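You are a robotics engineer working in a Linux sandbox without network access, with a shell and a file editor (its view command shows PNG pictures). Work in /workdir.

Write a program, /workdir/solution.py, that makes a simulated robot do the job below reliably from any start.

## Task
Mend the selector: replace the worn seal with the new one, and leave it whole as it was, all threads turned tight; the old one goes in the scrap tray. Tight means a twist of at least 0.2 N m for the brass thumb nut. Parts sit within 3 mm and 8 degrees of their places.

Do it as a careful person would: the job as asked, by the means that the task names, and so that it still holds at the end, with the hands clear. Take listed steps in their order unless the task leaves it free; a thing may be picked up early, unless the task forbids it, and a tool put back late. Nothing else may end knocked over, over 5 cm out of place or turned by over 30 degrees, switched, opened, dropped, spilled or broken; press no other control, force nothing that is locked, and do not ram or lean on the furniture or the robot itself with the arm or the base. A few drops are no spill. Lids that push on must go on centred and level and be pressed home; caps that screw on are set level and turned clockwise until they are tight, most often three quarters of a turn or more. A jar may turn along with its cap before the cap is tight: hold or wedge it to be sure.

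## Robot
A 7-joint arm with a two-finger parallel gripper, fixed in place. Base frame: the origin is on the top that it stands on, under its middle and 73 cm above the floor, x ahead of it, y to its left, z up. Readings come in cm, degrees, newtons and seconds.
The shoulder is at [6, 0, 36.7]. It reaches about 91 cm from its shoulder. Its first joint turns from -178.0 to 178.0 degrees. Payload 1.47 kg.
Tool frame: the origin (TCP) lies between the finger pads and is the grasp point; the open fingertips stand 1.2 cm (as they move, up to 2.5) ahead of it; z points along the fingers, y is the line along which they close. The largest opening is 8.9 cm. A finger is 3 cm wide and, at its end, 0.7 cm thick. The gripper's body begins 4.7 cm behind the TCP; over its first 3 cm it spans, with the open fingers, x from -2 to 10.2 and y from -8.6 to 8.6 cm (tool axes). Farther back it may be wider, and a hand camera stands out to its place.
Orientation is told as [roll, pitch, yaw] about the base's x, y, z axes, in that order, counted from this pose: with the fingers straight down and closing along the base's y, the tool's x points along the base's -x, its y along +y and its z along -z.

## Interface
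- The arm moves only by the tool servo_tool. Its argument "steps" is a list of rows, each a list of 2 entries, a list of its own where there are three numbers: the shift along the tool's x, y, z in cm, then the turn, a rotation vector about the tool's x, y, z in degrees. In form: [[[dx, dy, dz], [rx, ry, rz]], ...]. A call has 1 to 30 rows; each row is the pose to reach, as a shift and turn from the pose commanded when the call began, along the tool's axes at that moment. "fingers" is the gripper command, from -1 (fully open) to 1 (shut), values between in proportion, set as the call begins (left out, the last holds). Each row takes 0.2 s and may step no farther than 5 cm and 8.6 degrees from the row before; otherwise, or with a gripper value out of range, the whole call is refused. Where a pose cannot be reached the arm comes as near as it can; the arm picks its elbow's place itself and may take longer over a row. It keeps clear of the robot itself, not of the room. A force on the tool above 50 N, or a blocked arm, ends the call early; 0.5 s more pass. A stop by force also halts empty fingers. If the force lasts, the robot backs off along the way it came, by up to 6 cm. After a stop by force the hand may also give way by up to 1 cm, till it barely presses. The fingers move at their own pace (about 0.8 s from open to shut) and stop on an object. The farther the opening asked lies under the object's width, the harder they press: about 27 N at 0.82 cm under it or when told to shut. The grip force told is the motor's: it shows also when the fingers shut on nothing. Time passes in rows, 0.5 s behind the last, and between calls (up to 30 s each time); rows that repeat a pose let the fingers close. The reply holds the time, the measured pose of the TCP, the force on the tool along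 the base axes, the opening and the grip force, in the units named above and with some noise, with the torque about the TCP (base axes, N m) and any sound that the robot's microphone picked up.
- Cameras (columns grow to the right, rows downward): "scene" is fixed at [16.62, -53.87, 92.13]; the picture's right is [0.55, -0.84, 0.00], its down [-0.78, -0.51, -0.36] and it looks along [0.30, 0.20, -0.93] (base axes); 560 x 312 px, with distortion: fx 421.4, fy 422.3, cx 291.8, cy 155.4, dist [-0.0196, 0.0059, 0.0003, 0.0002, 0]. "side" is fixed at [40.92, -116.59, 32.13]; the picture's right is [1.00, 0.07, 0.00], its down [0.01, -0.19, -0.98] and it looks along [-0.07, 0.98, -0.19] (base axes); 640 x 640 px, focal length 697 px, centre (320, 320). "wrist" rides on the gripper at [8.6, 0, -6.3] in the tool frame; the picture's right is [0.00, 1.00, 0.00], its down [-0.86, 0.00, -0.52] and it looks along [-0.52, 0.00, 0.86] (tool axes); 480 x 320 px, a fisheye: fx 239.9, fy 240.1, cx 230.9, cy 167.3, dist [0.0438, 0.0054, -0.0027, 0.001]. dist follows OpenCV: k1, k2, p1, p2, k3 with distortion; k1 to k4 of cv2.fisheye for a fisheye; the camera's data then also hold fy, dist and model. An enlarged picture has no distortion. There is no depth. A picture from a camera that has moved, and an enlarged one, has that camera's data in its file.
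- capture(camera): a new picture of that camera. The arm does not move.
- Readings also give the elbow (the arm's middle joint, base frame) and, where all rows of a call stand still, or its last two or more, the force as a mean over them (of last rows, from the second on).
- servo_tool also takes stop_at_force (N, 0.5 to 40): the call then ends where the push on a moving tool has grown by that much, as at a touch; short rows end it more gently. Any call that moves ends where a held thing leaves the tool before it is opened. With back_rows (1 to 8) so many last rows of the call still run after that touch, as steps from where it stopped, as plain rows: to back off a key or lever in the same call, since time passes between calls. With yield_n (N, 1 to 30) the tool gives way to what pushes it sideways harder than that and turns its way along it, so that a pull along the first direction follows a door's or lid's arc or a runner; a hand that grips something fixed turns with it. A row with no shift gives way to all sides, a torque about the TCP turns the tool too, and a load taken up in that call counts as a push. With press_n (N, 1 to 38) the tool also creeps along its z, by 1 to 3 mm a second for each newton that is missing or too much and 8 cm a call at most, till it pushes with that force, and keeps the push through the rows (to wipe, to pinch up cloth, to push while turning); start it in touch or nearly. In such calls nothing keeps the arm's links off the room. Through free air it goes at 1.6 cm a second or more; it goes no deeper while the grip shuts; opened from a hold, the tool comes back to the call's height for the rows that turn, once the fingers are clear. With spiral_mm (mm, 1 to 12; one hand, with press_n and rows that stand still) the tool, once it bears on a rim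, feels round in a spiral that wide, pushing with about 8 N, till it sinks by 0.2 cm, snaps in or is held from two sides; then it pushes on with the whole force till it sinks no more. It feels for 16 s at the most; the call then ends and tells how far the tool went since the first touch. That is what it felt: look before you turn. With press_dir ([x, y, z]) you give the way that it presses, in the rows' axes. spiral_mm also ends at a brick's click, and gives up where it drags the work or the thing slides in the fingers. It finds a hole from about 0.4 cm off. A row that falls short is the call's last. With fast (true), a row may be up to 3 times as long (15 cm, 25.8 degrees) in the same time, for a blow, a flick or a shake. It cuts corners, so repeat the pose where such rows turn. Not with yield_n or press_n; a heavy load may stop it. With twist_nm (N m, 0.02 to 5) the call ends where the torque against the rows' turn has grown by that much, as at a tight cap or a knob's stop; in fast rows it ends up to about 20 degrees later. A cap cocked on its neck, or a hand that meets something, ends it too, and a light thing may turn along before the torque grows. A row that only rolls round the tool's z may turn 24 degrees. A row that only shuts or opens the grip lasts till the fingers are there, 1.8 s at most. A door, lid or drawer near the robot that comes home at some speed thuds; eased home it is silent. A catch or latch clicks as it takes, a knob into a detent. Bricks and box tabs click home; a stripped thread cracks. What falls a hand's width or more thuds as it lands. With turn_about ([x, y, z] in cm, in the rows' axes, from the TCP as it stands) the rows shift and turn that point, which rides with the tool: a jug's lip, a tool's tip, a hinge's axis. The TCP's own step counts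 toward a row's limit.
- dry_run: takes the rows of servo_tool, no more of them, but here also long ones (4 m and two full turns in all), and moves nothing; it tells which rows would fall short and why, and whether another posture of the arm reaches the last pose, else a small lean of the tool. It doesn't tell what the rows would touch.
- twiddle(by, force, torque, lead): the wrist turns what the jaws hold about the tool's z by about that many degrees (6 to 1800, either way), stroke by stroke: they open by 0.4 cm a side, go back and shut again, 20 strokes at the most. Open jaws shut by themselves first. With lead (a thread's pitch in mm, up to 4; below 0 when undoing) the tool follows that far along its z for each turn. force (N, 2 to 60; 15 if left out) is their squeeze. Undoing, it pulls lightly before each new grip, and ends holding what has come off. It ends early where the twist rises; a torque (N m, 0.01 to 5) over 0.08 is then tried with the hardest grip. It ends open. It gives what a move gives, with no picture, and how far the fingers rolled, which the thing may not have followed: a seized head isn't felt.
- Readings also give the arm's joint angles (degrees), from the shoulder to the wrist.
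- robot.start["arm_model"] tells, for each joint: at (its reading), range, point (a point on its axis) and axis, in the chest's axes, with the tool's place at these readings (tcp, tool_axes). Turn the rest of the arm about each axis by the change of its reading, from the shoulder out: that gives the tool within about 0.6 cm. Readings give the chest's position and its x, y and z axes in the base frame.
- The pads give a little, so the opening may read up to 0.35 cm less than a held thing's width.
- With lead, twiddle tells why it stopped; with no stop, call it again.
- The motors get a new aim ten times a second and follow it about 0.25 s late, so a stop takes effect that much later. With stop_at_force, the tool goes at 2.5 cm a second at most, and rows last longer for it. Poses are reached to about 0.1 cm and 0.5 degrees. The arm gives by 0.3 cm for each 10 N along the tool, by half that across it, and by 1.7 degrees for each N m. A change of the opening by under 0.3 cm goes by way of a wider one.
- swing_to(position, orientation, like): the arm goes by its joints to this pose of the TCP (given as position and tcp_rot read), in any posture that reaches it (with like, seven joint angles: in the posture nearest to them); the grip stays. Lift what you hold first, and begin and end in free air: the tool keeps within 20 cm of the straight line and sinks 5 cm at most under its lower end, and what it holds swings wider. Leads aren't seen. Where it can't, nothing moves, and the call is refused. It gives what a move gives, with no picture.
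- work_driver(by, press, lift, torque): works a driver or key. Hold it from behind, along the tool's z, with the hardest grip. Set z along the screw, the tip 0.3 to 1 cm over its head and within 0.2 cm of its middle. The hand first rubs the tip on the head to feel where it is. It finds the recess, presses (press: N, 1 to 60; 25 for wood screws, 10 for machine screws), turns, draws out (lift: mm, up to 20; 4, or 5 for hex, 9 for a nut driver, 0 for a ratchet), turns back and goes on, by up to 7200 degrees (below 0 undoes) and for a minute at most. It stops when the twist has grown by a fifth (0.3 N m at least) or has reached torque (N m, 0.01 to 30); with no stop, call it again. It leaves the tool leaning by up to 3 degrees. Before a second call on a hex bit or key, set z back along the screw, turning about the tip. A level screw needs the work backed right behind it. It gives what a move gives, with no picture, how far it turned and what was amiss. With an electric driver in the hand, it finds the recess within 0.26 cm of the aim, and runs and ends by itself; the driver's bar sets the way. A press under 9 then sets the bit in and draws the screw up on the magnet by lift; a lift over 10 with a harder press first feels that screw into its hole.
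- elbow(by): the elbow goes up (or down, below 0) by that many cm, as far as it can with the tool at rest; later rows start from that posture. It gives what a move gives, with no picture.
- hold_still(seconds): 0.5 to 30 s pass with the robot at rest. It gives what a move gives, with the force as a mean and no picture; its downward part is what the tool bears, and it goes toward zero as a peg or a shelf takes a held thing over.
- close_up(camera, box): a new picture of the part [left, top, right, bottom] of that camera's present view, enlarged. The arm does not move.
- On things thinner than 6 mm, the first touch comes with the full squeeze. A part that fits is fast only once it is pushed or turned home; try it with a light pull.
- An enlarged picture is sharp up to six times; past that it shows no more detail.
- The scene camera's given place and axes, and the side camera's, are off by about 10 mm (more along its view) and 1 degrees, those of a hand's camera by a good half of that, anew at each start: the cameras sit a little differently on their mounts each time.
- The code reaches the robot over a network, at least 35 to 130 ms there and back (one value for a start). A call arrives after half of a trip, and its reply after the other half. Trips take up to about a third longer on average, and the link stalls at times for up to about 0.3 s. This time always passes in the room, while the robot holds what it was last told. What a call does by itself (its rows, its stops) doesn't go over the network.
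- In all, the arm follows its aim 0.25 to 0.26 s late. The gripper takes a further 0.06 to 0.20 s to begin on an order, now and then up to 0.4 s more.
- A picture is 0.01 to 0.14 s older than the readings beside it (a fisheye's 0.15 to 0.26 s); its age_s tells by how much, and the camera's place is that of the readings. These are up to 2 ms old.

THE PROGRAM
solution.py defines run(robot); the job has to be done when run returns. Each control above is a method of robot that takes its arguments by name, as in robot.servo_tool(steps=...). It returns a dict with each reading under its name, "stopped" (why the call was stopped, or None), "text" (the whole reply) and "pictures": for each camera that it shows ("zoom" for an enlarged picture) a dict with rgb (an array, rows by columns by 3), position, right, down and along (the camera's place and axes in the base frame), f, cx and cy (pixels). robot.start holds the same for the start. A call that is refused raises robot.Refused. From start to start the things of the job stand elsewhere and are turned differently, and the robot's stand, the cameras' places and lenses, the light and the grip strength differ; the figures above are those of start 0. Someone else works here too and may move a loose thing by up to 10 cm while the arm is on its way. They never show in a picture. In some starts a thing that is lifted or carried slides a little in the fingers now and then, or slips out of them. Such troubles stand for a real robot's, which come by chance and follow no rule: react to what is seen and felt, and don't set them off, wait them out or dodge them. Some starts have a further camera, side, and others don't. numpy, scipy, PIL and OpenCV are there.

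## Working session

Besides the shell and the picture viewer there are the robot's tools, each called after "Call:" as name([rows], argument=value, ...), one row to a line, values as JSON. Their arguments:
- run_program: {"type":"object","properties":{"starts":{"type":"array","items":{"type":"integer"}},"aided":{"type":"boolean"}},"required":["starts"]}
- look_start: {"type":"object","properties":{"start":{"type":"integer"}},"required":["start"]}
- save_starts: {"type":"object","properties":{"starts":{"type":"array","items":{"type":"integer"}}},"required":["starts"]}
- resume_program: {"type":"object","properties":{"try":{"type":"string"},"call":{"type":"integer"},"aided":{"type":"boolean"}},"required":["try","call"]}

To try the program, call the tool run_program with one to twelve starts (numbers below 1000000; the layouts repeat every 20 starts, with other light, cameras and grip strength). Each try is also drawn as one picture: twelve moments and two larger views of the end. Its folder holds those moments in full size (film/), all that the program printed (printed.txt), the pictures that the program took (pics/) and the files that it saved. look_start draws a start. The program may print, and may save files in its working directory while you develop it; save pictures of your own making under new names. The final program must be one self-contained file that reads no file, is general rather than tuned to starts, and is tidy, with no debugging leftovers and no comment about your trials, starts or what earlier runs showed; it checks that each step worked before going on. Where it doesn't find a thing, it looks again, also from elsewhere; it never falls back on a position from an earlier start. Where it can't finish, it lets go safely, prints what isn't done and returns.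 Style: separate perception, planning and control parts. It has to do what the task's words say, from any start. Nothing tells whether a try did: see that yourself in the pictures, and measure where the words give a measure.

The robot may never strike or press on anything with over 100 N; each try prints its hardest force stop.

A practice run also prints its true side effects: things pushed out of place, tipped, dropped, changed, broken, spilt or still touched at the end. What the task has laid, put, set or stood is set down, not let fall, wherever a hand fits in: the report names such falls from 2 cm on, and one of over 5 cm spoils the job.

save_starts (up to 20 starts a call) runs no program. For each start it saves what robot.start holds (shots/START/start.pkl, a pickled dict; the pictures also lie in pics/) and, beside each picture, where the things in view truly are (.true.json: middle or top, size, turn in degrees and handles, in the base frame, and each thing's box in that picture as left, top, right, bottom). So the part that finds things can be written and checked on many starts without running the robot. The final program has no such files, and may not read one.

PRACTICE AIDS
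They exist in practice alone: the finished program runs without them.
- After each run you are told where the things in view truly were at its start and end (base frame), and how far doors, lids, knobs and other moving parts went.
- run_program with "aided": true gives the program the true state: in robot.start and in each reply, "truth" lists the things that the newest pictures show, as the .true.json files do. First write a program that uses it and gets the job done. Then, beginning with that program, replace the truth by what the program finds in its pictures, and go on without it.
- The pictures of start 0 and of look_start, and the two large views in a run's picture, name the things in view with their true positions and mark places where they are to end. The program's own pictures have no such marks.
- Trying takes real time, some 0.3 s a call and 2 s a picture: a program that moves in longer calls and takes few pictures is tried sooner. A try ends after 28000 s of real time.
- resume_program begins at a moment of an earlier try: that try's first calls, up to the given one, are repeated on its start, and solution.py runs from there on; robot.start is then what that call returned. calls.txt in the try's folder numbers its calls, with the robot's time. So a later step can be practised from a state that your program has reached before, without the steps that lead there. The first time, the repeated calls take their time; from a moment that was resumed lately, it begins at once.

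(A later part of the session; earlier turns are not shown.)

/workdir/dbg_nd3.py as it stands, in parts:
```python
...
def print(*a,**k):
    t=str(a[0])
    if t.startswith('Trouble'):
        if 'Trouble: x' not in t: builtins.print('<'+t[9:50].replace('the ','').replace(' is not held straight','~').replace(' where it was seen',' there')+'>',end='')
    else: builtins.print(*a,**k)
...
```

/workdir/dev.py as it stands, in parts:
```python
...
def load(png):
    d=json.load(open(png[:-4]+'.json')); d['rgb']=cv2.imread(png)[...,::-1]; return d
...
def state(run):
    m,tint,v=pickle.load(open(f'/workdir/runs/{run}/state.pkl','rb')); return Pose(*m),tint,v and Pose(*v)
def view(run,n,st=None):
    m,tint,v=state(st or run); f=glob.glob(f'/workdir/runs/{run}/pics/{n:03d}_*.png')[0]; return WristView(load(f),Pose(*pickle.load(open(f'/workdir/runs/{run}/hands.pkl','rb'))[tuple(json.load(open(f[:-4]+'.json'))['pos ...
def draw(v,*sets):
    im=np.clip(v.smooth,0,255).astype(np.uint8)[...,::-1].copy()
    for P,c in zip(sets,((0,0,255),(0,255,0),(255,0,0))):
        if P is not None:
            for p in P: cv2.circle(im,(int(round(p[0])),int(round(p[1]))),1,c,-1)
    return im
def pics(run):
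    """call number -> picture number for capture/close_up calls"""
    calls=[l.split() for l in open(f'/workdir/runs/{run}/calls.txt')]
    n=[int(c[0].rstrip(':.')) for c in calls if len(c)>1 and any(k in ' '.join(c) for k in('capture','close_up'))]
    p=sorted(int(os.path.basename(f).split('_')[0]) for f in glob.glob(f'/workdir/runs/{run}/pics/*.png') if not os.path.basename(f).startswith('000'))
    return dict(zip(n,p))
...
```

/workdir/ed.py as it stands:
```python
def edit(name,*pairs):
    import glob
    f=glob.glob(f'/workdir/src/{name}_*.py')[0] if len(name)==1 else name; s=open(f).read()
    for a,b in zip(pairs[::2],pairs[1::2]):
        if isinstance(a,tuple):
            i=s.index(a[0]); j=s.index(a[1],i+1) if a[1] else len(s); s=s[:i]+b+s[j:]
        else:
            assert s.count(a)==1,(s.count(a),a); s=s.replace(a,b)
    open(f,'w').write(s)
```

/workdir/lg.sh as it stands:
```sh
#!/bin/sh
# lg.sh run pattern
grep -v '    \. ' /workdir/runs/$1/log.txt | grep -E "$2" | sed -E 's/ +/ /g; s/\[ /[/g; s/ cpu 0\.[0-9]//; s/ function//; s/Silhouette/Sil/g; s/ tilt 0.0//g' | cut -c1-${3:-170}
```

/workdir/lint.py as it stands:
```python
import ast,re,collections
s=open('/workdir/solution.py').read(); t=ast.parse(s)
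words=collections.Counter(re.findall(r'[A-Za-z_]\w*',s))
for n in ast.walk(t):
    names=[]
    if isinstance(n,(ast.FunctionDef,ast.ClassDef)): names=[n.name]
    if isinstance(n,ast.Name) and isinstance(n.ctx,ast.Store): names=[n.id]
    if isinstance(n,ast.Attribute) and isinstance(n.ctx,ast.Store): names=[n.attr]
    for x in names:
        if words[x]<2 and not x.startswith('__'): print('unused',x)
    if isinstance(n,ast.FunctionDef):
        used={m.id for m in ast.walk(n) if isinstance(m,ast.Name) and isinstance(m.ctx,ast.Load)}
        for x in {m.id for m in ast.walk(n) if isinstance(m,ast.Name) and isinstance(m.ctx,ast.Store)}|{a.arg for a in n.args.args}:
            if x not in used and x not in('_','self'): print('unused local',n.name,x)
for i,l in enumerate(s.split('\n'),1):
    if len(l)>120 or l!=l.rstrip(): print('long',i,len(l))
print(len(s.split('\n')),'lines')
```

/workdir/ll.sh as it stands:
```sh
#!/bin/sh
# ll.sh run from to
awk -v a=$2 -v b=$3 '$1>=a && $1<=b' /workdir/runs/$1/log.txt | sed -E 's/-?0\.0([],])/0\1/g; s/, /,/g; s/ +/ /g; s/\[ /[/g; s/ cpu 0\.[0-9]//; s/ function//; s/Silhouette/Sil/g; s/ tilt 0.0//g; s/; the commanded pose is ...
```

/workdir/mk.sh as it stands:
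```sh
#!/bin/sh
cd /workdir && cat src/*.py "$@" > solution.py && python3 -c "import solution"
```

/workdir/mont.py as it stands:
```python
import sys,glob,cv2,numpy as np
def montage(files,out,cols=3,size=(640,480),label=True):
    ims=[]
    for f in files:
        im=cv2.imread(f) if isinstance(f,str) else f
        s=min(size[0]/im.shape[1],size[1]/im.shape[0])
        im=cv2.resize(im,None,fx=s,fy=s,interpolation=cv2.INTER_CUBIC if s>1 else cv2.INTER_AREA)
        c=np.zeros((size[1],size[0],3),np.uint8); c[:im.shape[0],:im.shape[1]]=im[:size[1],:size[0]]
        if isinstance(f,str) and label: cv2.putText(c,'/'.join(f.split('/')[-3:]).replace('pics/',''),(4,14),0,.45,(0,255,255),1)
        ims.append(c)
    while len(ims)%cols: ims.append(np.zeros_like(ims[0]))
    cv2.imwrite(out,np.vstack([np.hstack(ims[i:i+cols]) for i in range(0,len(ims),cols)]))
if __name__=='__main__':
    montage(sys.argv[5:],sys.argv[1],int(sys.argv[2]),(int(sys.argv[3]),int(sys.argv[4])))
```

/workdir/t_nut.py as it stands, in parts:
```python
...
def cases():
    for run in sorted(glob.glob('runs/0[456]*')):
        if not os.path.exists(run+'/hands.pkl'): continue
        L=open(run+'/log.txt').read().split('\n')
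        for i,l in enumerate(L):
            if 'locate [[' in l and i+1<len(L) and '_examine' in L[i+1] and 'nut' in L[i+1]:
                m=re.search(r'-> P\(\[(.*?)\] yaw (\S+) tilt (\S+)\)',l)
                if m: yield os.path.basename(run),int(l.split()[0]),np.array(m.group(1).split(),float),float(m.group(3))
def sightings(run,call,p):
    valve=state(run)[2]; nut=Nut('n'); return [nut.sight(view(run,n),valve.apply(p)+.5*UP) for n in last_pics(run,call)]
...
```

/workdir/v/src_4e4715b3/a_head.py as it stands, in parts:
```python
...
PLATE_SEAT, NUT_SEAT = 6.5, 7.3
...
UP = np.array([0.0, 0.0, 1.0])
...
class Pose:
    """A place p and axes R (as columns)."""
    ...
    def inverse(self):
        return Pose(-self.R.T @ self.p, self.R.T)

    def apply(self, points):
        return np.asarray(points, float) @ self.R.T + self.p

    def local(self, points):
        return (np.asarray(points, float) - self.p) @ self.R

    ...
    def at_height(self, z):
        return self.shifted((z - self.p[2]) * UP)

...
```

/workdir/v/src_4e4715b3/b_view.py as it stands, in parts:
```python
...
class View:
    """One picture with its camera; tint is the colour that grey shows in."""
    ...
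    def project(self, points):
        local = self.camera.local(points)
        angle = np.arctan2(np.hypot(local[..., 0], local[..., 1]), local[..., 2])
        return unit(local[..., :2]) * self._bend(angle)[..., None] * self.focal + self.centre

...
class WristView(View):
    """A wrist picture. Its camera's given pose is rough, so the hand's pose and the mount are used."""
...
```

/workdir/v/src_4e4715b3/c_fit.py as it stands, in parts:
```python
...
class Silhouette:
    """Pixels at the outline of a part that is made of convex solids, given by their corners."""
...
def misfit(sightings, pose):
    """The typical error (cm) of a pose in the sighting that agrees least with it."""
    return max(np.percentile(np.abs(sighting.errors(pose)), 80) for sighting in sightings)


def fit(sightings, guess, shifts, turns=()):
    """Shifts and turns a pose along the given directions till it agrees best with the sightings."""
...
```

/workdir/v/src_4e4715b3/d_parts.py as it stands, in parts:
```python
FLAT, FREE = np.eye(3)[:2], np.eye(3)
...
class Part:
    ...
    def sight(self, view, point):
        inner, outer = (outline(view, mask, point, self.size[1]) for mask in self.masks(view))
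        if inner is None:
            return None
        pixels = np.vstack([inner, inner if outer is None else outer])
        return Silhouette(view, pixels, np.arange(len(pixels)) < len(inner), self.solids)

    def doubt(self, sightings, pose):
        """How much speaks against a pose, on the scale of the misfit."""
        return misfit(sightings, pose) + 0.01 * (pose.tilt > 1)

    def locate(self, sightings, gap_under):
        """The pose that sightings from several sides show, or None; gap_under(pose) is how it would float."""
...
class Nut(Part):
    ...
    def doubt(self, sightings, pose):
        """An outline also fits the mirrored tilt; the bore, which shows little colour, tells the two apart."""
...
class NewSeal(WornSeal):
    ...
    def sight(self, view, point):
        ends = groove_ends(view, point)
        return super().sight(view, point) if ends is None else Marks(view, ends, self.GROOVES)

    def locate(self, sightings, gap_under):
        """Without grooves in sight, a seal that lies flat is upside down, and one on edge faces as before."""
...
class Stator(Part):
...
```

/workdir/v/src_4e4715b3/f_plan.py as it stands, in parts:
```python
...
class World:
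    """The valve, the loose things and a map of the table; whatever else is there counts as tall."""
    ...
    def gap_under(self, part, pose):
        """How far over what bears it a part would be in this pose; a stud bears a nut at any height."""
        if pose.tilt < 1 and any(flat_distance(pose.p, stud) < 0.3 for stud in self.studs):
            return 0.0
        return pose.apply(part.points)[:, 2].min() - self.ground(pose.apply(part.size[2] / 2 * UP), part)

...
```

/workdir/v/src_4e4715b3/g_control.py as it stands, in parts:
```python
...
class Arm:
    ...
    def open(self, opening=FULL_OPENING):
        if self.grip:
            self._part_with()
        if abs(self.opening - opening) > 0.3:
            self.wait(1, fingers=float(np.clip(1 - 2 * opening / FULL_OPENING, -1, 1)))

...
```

```bash
cd /workdir && for r in 050_start43 054_start59 055_start71 056_start733014 056_start75; do echo $r $(grep -o "[a-z ]*does not come up\|[a-z ]*hangs on" runs/$r/printed.txt); done; for r in 050_start43 054_start59 063_start55; do n=$(./lg.sh $r 'does not come up|hangs on' | head -1 | cut -d' ' -f1); echo == $r; ./ll.sh $r $((n-3)) $n 260 | sed -E 's/ M \[[^]]*\]//; s/ J \[.*//'; done; grep -n "" runs/066_start97/calls.txt | sed -n 340,385p | cut -d: -f2 | tr '\n' ';'
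```

```text
050_start43 the far nut hangs on
054_start59 the far nut hangs on
055_start71 the near nut hangs on
056_start733014 the far nut hangs on
056_start75 the far nut hangs on
== 050_start43
495 821.7 . servo 4 [0,0,-0.2,0,0,0] p [52.62,-43.37,10.67] F [-2.5,5.1,-0.1] gap 2.52 20.9 j7 126.4
496 823.2 . servo 4 [0,0,-0.2,0,0,0] p [52.62,-43.37,10.68] F [-1.6,4.1,-2.2] gap 2.52 21.0 j7 126.4
497 824.5 . servo 7 [0,0.01,-1.0,0,0,0] {'stop_at_force': 6.0} p [52.62,-43.37,10.68] F [-0.4,1.5,-0.6] gap 2.52 21.2 j7 126.4 row 3: the force on the tool changed by as much as was asked; the commanded pose now lies on the row's line,as f
498 825.5 . servo 1 [0,0,0,0,0,0] {'fingers': 0.20898876404494382} p [52.63,-43.38,10.69] F [0.1,0.5,-0.1] gap 3.52 0.0 j7 126.5
498 825.5 start_nut RAISED Trouble('the far nut hangs on its thread')
== 054_start59
470 736.4 . servo 4 [0,0,-0.2,0,0,0] p [52.52,-36.26,10.58] F [1.9,-4.3,-0.9] gap 2.49 25.8 j7 126.9
471 737.7 . servo 4 [0,0,-0.2,0,0,0] p [52.52,-36.26,10.58] F [3.3,-5.5,-2.6] gap 2.49 26.0 j7 126.9
472 739.0 . servo 7 [0,-0.01,-1.0,0,0,0] {'stop_at_force': 6.0} p [52.52,-36.26,10.58] F [0.1,-1.1,0.1] gap 2.49 25.6 j7 127.0 row 3: the force on the tool changed by as much as was asked; the commanded pose now lies on the row's line,as far alon
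473 739.9 . servo 1 [0,0,0,0,0,0] {'fingers': 0.20898876404494382} p [52.54,-36.17,10.61] F [0.1,-0.9,0.1] gap 3.5 0.0 j7 126.9
473 739.9 start_nut RAISED Trouble('the far nut hangs on its thread')
== 063_start55
872 1573.5 . servo 4 [0,0,-0.2,0,0,0] p [56.08,-39.81,10.64] F [-3.6,-0.3,0.1] gap 2.55 27.5 j7 137.0
873 1575.0 . servo 4 [0,0,-0.2,0,0,0] p [56.08,-39.82,10.64] F [-2.1,-1.6,-1.6] gap 2.55 28.2 j7 137.0
874 1576.3 . servo 7 [0,0,-1.0,0,0,0] {'stop_at_force': 6.0} p [56.07,-39.81,10.64] F [-2.6,-0.9,-0.1] gap 2.55 27.7 j7 136.9 row 3: the force on the tool changed by as much as was asked; the commanded pose now lies on the row's line,as far 
875 1577.8 . servo 1 [0,0,0,0,0,0] {'fingers': 0.20898876404494382} p [56.22,-39.7,10.67] F [0.7,-0.7,-0.6] gap 3.54 0.0 j7 136.8
875 1577.8 start_nut RAISED Trouble('the far nut hangs on its thread')
340 537.9 s hold_still;341 537.9 s close_up;342 539.2 s servo_tool;343 541.0 s servo_tool;344 541.8 s servo_tool;345 543.3 s hold_still;346 543.4 s close_up;347 546.8 s servo_tool;348 548.4 s servo_tool;349 550.0 s hold_still;350 550.0 s close_up;351 551.6 s hold_still;352 551.7 s close_up;353 554.1 s servo_tool;354 561.1 s servo_tool;355 564.9 s servo_tool;356 566.4 s hold_still;357 566.5 s close_up;358 571.8 s servo_tool;359 572.7 s servo_tool;360 574.1 s servo_tool;361 576.2 s servo_tool;362 577.6 s servo_tool;363 579.1 s hold_still;364 579.2 s close_up;365 581.1 s servo_tool;366 582.7 s hold_still;367 582.7 s close_up;368 585.3 s servo_tool;369 586.9 s hold_still;370 586.9 s close_up;371 588.9 s servo_tool;372 590.5 s hold_still;373 590.5 s close_up;374 592.2 s servo_tool;375 594.4 s servo_tool;376 595.2 s servo_tool;377 596.7 s hold_still;378 596.8 s close_up;379 600.4 s servo_tool;380 601.5 s servo_tool;381 603.1 s hold_still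;382 603.1 s close_up;383 604.7 s hold_still;384 604.8 s close_up;385 607.2 s servo_tool;
```

```bash
cd /workdir && sed -n 385,412p runs/066_start97/calls.txt | tr '\n' ';'; python3 -c "
from dev import *
P=pics('066_start97'); N=[v for k,v in P.items() if 366<k<410]; print(N)
montage([glob.glob(f'runs/066_start97/pics/{n:03d}_*.png')[0] for n in N],'pics/m.png',6,(300,300))"
```

```text
385 607.2 s servo_tool;386 613.8 s servo_tool;387 615.4 s hold_still;388 615.4 s close_up;389 618.8 s servo_tool;390 623.2 s servo_tool;391 627.6 s servo_tool;392 628.9 s servo_tool;393 629.7 s servo_tool;394 630.8 s servo_tool;395 634.0 s servo_tool;396 635.0 s hold_still;397 635.8 s servo_tool;398 637.0 s servo_tool;399 640.1 s servo_tool;400 641.3 s servo_tool;401 644.4 s servo_tool;402 645.5 s hold_still;403 646.3 s servo_tool;404 647.4 s servo_tool;405 650.7 s servo_tool;406 651.9 s servo_tool;407 655.1 s servo_tool;408 656.2 s hold_still;409 656.9 s servo_tool;410 658.1 s servo_tool;411 661.2 s servo_tool;412 662.2 s servo_tool;[415, 418, 421, 426, 431, 433, 437]
```

View /workdir/pics/m.png

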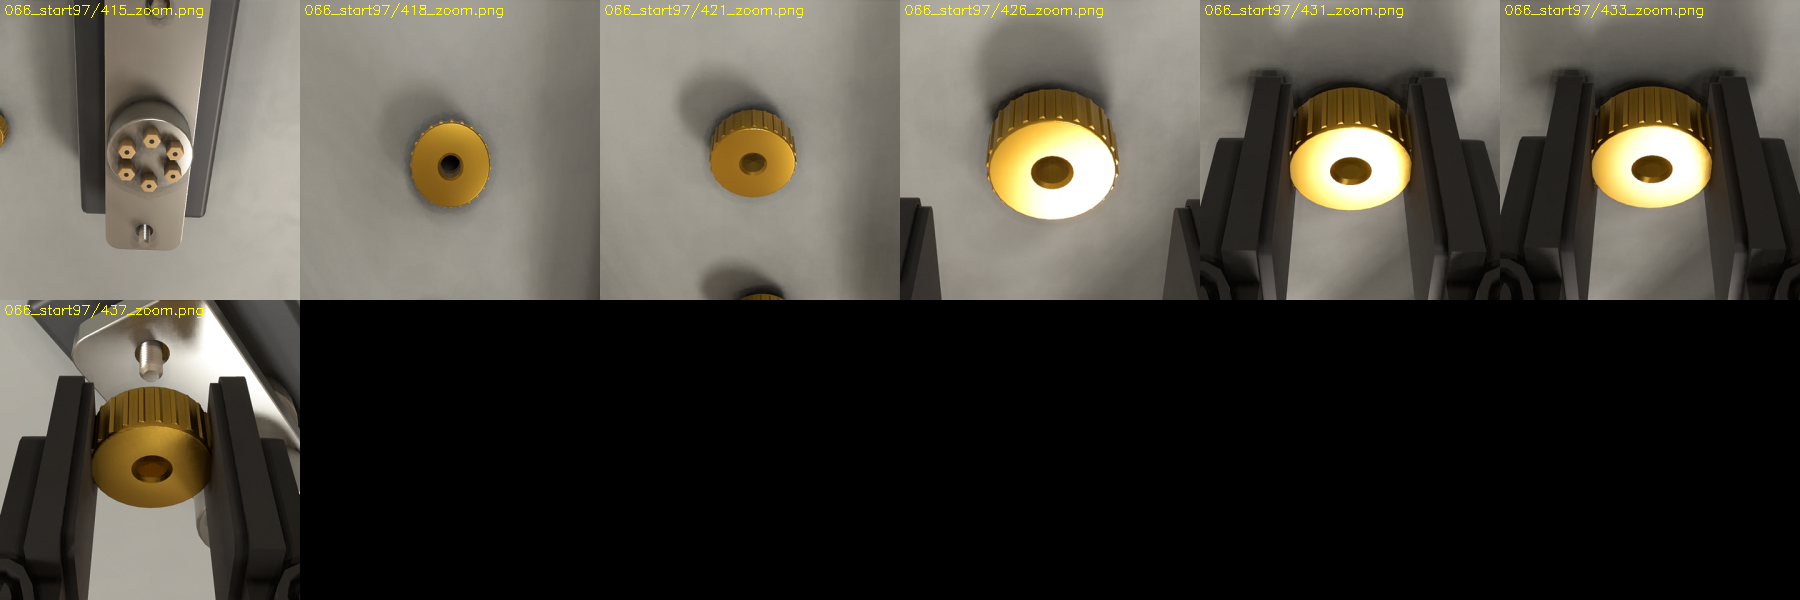

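```bash
cd /workdir && python3 -c "
from dev import *
P=pics('066_start97'); N=[(k,v) for k,v in P.items() if 410<k<470]; print(N)
montage([glob.glob(f'runs/066_start97/pics/{n:03d}_*.png')[0] for k,n in N],'pics/m.png',5,(360,360))"
```

```text
[(447, 499), (450, 502), (455, 507), (459, 511), (469, 522)]
```

View /workdir/pics/m.png

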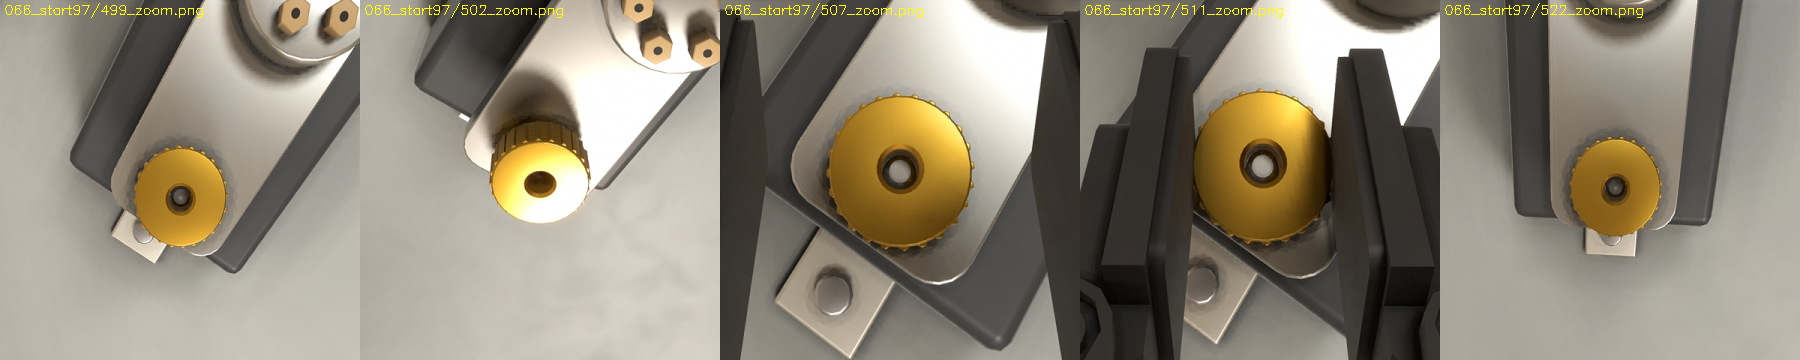

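```bash
cd /workdir && sed -n 73,153p src/b_view.py; sed -n '/^class Silhouette/,/^def calibrate/p' src/c_fit.py; cat > t1.py <<'E'
from dev import *
import builtins
run='066_start97'; st='067_start97'; m,tint,v=state(st)
H=pickle.load(open(f'runs/{st}/hands.pkl','rb')); f=sorted(glob.glob(f'runs/{st}/pics/*_wrist.png'))[1]; d=load(f); given=Pose(*H[tuple(d['position'])]).inverse()@View(d).camera
d0=load(glob.glob(f'runs/{run}/pics/499_*.png')[0]); print({k:x for k,x in d0.items() if k!='rgb'})
E
python3 t1.py
```

```text
def brass_masks(view):
    """Pixels that are surely brass and those that may be: its flanks show pale, and steel mirrors it."""
    hued = (view.hue > 27) & (view.hue < 75) & (view.value > 18)
    sure = np.interp(view.value, [160, 230], [0.68, 0.25])
    return hued & (view.saturation > sure), hued & (view.saturation > 0.22)


def brown_masks(view):
    hued = (view.hue > 10) & (view.hue < 31) & (view.value > 18)
    return hued & (view.saturation > 0.42), hued & (view.saturation > 0.2)


def cream_masks(view):
    tinged = (view.hue > 15) & (view.hue < 70) & (view.saturation > 0.085) & (view.saturation < 0.36)
    return 2 * [(tinged & (view.value > 60)) | (np.max(view.picture["rgb"], axis=2) > 246)]


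def red_masks(view):
    return 2 * [(np.abs(view.hue) < 11) & (view.saturation > 0.45) & (view.value > 35)]


def patches(mask, least=4):
    """The pixels (column, row) of each connected patch of a mask."""
    labels, _ = ndimage.label(mask)
    for number, box in enumerate(ndimage.find_objects(labels), 1):
        rows, columns = np.nonzero(labels[box] == number)
        if len(rows) >= least:
            yield np.column_stack([columns + box[1].start, rows + box[0].start])


def spots(view, mask, z, smallest, largest):
    """Places, taken to be at height z, of the patches whose diameter is in the given range."""
    found = []
    for pixels in patches(ndimage.binary_fill_holes(mask)):
        place = view.on_level(pixels.mean(axis=0), z)
        if smallest < 2 * np.sqrt(len(pixels) / np.pi) / view.scale_at(place) < largest:
            found.append(place)
    return found


def sight_valves(view):
    """Rough poses of what looks like two brass nuts over a dark body, the likeliest first."""
    brassy = (view.hue > 24) & (view.hue < 62) & (view.saturation > 0.52) & (view.value > 40)
    nuts = spots(view, brassy, NUT_SEAT + 1.2, 1.2, 3.8)
    body = lattice(np.linspace(-6.5, 6.5, 9), (-2.8, 2.8), (1.5, 4.0))
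    around = lattice(np.linspace(-12, 12, 9), (-9, 9), (0,))
    rated = []
    for a, b in combinations(nuts, 2):
        error = abs(flat_distance(a, b) - 2 * STUD_X)
        if error > 1.5:
            continue
        middle = (a + b) / 2 * [1, 1, 0]
        pose = Pose.level(middle, heading((b - a) * np.sign(np.dot(b - a, middle) + 1e-9)))
        shade = np.percentile(view.sample(view.grey, pose.apply(body), 255), 30)
        shade /= np.median(view.sample(view.grey, pose.apply(around), 128)) + 1
        if shade < 0.75:
            rated.append((error + shade, pose))
    return [pose for _, pose in sorted(rated, key=lambda entry: entry[0])]


def surroundings(valve):
    """Points round the valve, most of which are bare table."""
    return valve.apply(np.vstack([ring(radius, [0]) for radius in (11, 14, 17)]))


def table_tint(views, valve):
    colours = [view.sample((view.smooth + 1) / (view.grey[..., None] + 1), surroundings(valve))
               for view in views]
    return np.nanmedian(np.vstack(colours), axis=0)


def table_mask(view, valve):
    """The even, colourless surface that spreads from round the valve."""
    slope = np.hypot(*np.gradient(np.log(view.grey + 8)))
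    labels, _ = ndimage.label(ndimage.binary_opening((view.saturation < 0.045) & (slope < 0.03)))
    seeds = surroundings(valve)
    light = view.sample(view.grey, seeds, 0)
    counts = np.bincount(view.sample(labels, seeds[light >= 0.7 * np.median(light)], 0).astype(int))
    return np.isin(labels, np.flatnonzero(counts[1:] >= 5) + 1)


class Silhouette:
    """Pixels at the outline of a part that is made of convex solids, given by their corners."""
    view: View
    pixels: np.ndarray
    inner: np.ndarray       # whether a pixel may lie within the true outline, or else beyond it
    solids: list
    NOISE = 0.04
    COMPASS = ring(1.0, [0], 72)[:, :2].T

    @property
    def landmark(self):
        return self.solids[0].mean(axis=0)

    def errors(self, pose):
        reach = self.pixels @ self.COMPASS
        bounds = [(self.view.project(pose.apply(solid)) @ self.COMPASS).max(axis=0) for solid in self.solids]
        beyond = np.min([(reach - bound).max(axis=1) for bound in bounds], axis=0) / self.view.scale_at(pose.p)
        return np.where(self.inner == (beyond > 0), beyond, 0.02 * np.tanh(beyond / 0.05))


def triangulate(sightings):
    """The point nearest to the rays through the sightings' middles."""
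    rays = [sighting.view.rays(sighting.pixels.mean(axis=0)) for sighting in sightings]
    across = [np.eye(3) - np.outer(ray, ray) for ray in rays]
    origins = [matrix @ sighting.view.camera.p for matrix, sighting in zip(across, sightings)]
    return np.linalg.lstsq(np.vstack(across), np.concatenate(origins), rcond=None)[0]


def misfit(sightings, pose):
    """The typical error (cm) of a pose in the sighting that agrees least with it."""
    return max(np.percentile(np.abs(sighting.errors(pose)), 80) for sighting in sightings)


def fit(sightings, guess, shifts, turns=()):
    """Shifts and turns a pose along the given directions till it agrees best with the sightings."""
    shifts, turns = np.reshape(shifts, (-1, 3)), np.reshape(turns, (-1, 3))
    pivot = guess.apply(sightings[0].landmark)

    def pose(x):
        turned = guess.turned(np.degrees(x[len(shifts):] - 1) @ turns, pivot)
        return turned.shifted((x[:len(shifts)] - 1) @ shifts)

    def errors(x):
        trial = pose(x)
        return np.concatenate([sighting.errors(trial) for sighting in sightings])

    x = np.ones(len(shifts) + len(turns))
    for scale in (0.15, 0.02):
        x = least_squares(errors, x, loss="cauchy", f_scale=scale, diff_step=1e-3,
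                          xtol=2e-4, ftol=1e-4, max_nfev=25).x
    return pose(x)


def best_fits(sightings, guesses, shifts, turns=(), count=4):
    """The fits that begin at the best of these guesses."""
    def roughly(pose):
        return sum(np.abs(sighting.errors(pose)).mean() for sighting in sightings)

    return [fit(sightings, guess, shifts, turns) for guess in sorted(guesses, key=roughly)[:count]]


def calibrate(sightings, mount, stator):
{'position': [42.24, -32.08, 23.99], 'right': [-0.2072, -0.9783, -0.0044], 'down': [-0.8398, 0.1756, 0.5137], 'along': [-0.5018, 0.1101, -0.858], 'f': 662.5, 'cx': 232.4, 'cy': 555.3, 'age_s': 0.218}
```

```bash
cd /workdir && cat > t1.py <<'E'
from dev import *
run='066_start97'; st='067_start97'; m,tint,v=state(st)
H=pickle.load(open(f'runs/{st}/hands.pkl','rb')); f=sorted(glob.glob(f'runs/{st}/pics/*_zoom.png'))[1]; d=load(f); given=Pose(*H[tuple(d['position'])]).inverse()@View(d).camera
nut=Nut('n'); p=v.apply([-5.8,0,8.1]); S=[]
for n in (499,502):
    d=load(glob.glob(f'runs/{run}/pics/{n}_*.png')[0]); S.append(nut.sight(WristView(d,View(d).camera@given.inverse(),m,tint),p))
w=World(v,[Stator('s',v.at_height(PLATE_SEAT))])
q=nut.locate(S,lambda x:w.gap_under(nut,x)); print(v.local(q.p),q.tilt,misfit(S,q),nut.doubt(S,q),w.gap_under(nut,q))
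u=fit(S,Pose(v.apply([-5.8,0,7.3])),FREE,UP); print(v.local(u.p),[misfit([s],u) for s in S],nut.doubt(S,u),w.gap_under(nut,u))
montage([draw(s.view,s.pixels[s.inner],s.view.project(x.apply(nut.points)),s.pixels[~s.inner]) for x in (q,u) for s in S],'pics/m.png',4,(480,480))
E
python3 t1.py
```

```text
[-5.795 -0.025  7.244] 0.0 0.04913665441006529 0.08254981085206003 0.0
[-5.795 -0.025  7.243] [np.float64(0.01699306360109981), np.float64(0.04897660034799442)] 0.08239515288418812 0.0
```

View /workdir/pics/m.png

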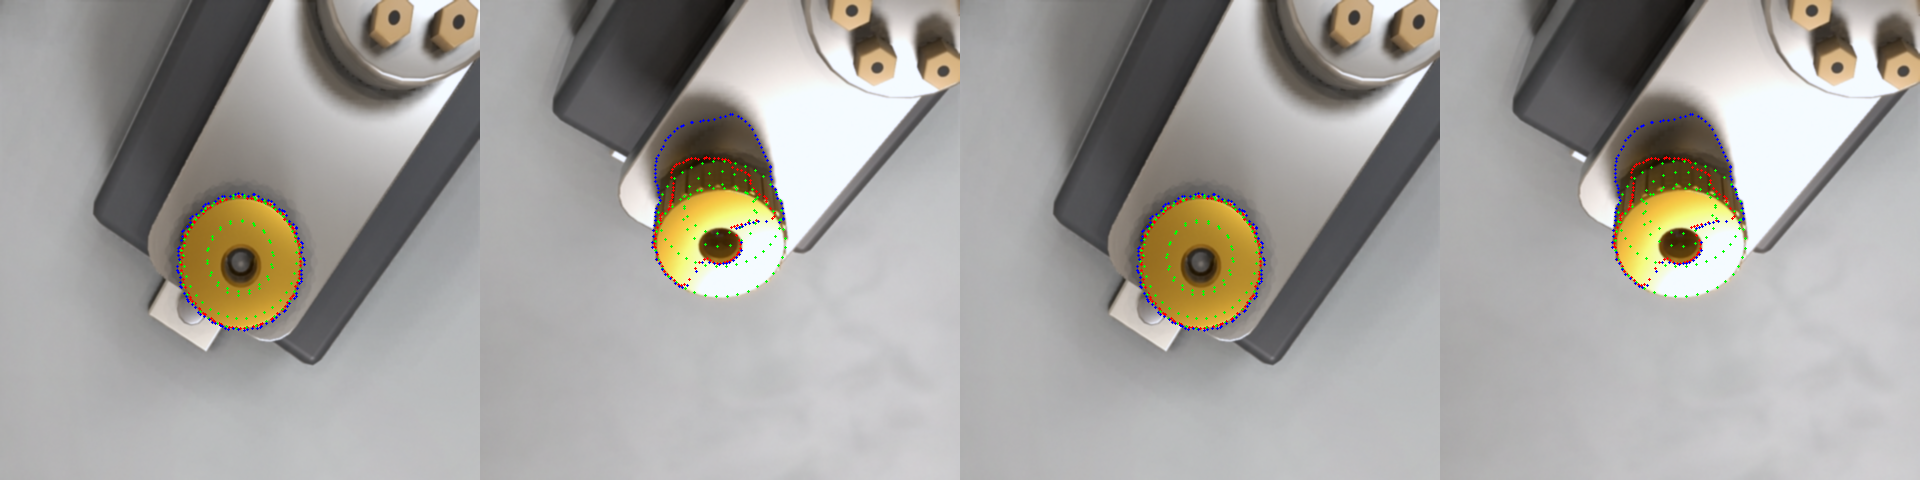

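```bash
cd /workdir && sed -n '/^def outline/,/^def [a-z_]*(/p' src/c_fit.py | head -40; ls -la /tmp/nutfits.pkl
```

```text
def outline(view, mask, point, diameter, count=100):
    """Rim pixels of the patch of about this diameter that shows nearest to a point, or None."""
    scale, middle = view.scale_at(point), view.project(point)
    mask = cv2.morphologyEx(mask.astype(np.uint8), cv2.MORPH_CLOSE, disc(0.12 * scale))
    mask = ndimage.binary_fill_holes(mask).astype(np.uint8)
    mask = cv2.morphologyEx(mask, cv2.MORPH_OPEN, disc(0.25 * scale))
    rims = [rim[:, 0] for rim in cv2.findContours(mask, cv2.RETR_EXTERNAL, cv2.CHAIN_APPROX_NONE)[0]
            if 0.15 < cv2.contourArea(rim) / (diameter * scale) ** 2 < 3.0]
    if not rims:
        return None
    rim = min(rims, key=lambda rim: np.linalg.norm(rim.mean(axis=0) - middle))
    spokes = rim - cv2.convexHull(rim)[:, 0].mean(axis=0)
    sectors = np.floor(np.arctan2(spokes[:, 1], spokes[:, 0]) * count / (2 * np.pi))
    order = np.argsort(-np.linalg.norm(spokes, axis=1))
    rim = rim[order[np.unique(sectors[order], return_index=True)[1]]]
    rim = rim[view.inside(rim, 2)]
    return rim.astype(float) if len(rim) > count / 2 else None


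def groove_ends(view, point):
-rw-r--r-- 1 agent agent 673378 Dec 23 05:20 /tmp/nutfits.pkl
```

```bash
cd /workdir && cat > t_nut5.py <<'E'
from t_nut import *
def unwashed(S,lim):
    out=[]
    for s in S:
        g=ndimage.maximum_filter(s.view.grey,5)[s.pixels[:,1].astype(int),s.pixels[:,0].astype(int)]
        keep=s.inner|(g<lim); out.append(Silhouette(s.view,s.pixels[keep],s.inner[keep],s.solids))
    return out
def w5(c):
    try:
        run,call,p,tilt=c; S=sightings(run,call,p)
        if None in S: return None
        U=unwashed(S,225); lost=max(len(a.pixels)-len(b.pixels) for a,b in zip(S,U))
        if lost<3: return None
        v=state(run)[2]; nut=Nut('n'); w=World(v,[Stator('s',v.at_height(PLATE_SEAT))]); out=[]
        for X in (S,U):
            q=nut.locate(X,lambda x:w.gap_under(nut,x)); out.append((*v.local(q.p),q.tilt,misfit(X,q)) if q else (np.nan,)*5)
        return run,call,lost,np.array(out)
    except Exception as e: return None
if __name__=='__main__':
    C=list(cases()); print(len(C))
    with Pool(2) as P: R=[r for r in P.map(w5,C,chunksize=8) if r]
    print(len(R)); A=np.array([r[3] for r in R])
    print('misfit',np.nanpercentile(A[:,:,4],[50,90,99,100],axis=0).T, 'none',np.isnan(A[:,:,0]).sum(0))
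    for r in R:
        if not np.all(np.abs(r[3][0]-r[3][1])<[.06,.06,.08,2,.015]): print(*r[:3],r[3][0],r[3][1])
E
time python3 t_nut5.py
```

```text
895
253
misfit [[0.02 0.02 0.02 0.02]
 [0.02 0.02 0.02 0.02]] none [0 0]
050_start45 538 31 [5.806 0.021 7.305 0.    0.02 ] [5.798 0.007 7.561 0.    0.02 ]
061_start40 145 27 [-9.647 -5.864  0.066  0.     0.02 ] [-9.641 -5.834  0.159  0.     0.02 ]
064_start40 237 21 [5.761 0.001 7.807 0.    0.02 ] [ 5.765 -0.005  7.927  0.     0.02 ]
064_start47 927 34 [5.814 0.004 7.284 0.    0.02 ] [5.821 0.026 7.602 0.    0.02 ]
real	1m34.128s
user	2m56.762s
sys	0m3.855s
```

```bash
cd /workdir && python3 - <<'E'
from ed import edit
edit('g','for lift in (0.2, 0.4):','for lift in (0.2, 0.4, 0.6):')
E
./mk.sh && python3 lint.py && md5sum solution.py; grep -n '#' solution.py | grep -v '# ====' | cut -c1-170
```

```text
unused run
1898 lines
6d3e3c704c1ecb799b16e1d169b8c0dc  solution.py
17:# Sizes of the things. A part's frame is in the middle of its underside.
25:PLATE_ROCK = 95.0          # how much farther a nut turns while the plate's other end is free to rise
26:PROOF_TORQUES = (0.25, 0.23, 0.21, 0.2, 0.2)    # N m; a weak grip slips at the higher ones
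56:# Geometry
151:# Perception
414:    inner: np.ndarray       # whether a pixel may lie within the true outline, or else beyond it
500:    waist = None            # diameter, lower and upper end of the round that the fingers hold
501:    ledge = 0.0             # height of what juts out under the waist
502:    rests = (0,)            # the tilts at which it stays lying
503:    tolerance = 0.06        # the largest misfit of a true sighting
668:# Planning
674:JAW_PLAY, RELEASE_PLAY = 1.3, 0.8    # how much wider than a part the fingers open to take and to leave it
717:    FOLDED = 21.0           # the wrist comes no nearer to the first joint's axis
939:            # One corner of a leaning finger comes lowest: hold the part near that corner.
943:        # In a cramped spot, the fingers' edges or very tips have to do.
961:                if isinstance(part, Stator):    # with this grasp it has to go back the same way round
1005:            if 90 in part.rests:    # it may roll if it falls on the way
1085:# Control
1204:        # Rows count from the commanded pose, which is not told: it is taken as the mean of the readings.
1285:# The job
1292:                         (-90, 4, 18), (20, 5, 15), (75, 3, 17))    # spin, way back from the ports, height
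1467:        freedoms = [(UP, ()), (FREE, hand.R[:, 1])]      # an outline hardly shows depth: first try a sag
1489:        self.doubted = None     # where a part was last looked for in vain from over it
1490:        self.last_touch = 0.0   # how much too early a part last touched down
1565:        if touch > 0.65 and abs(touch - before) > 0.3:      # the same height at a second place is the table's
1692:            for _ in range(2):      # brisk strokes knock on the knurls, and so turn harder than a steady twist
```

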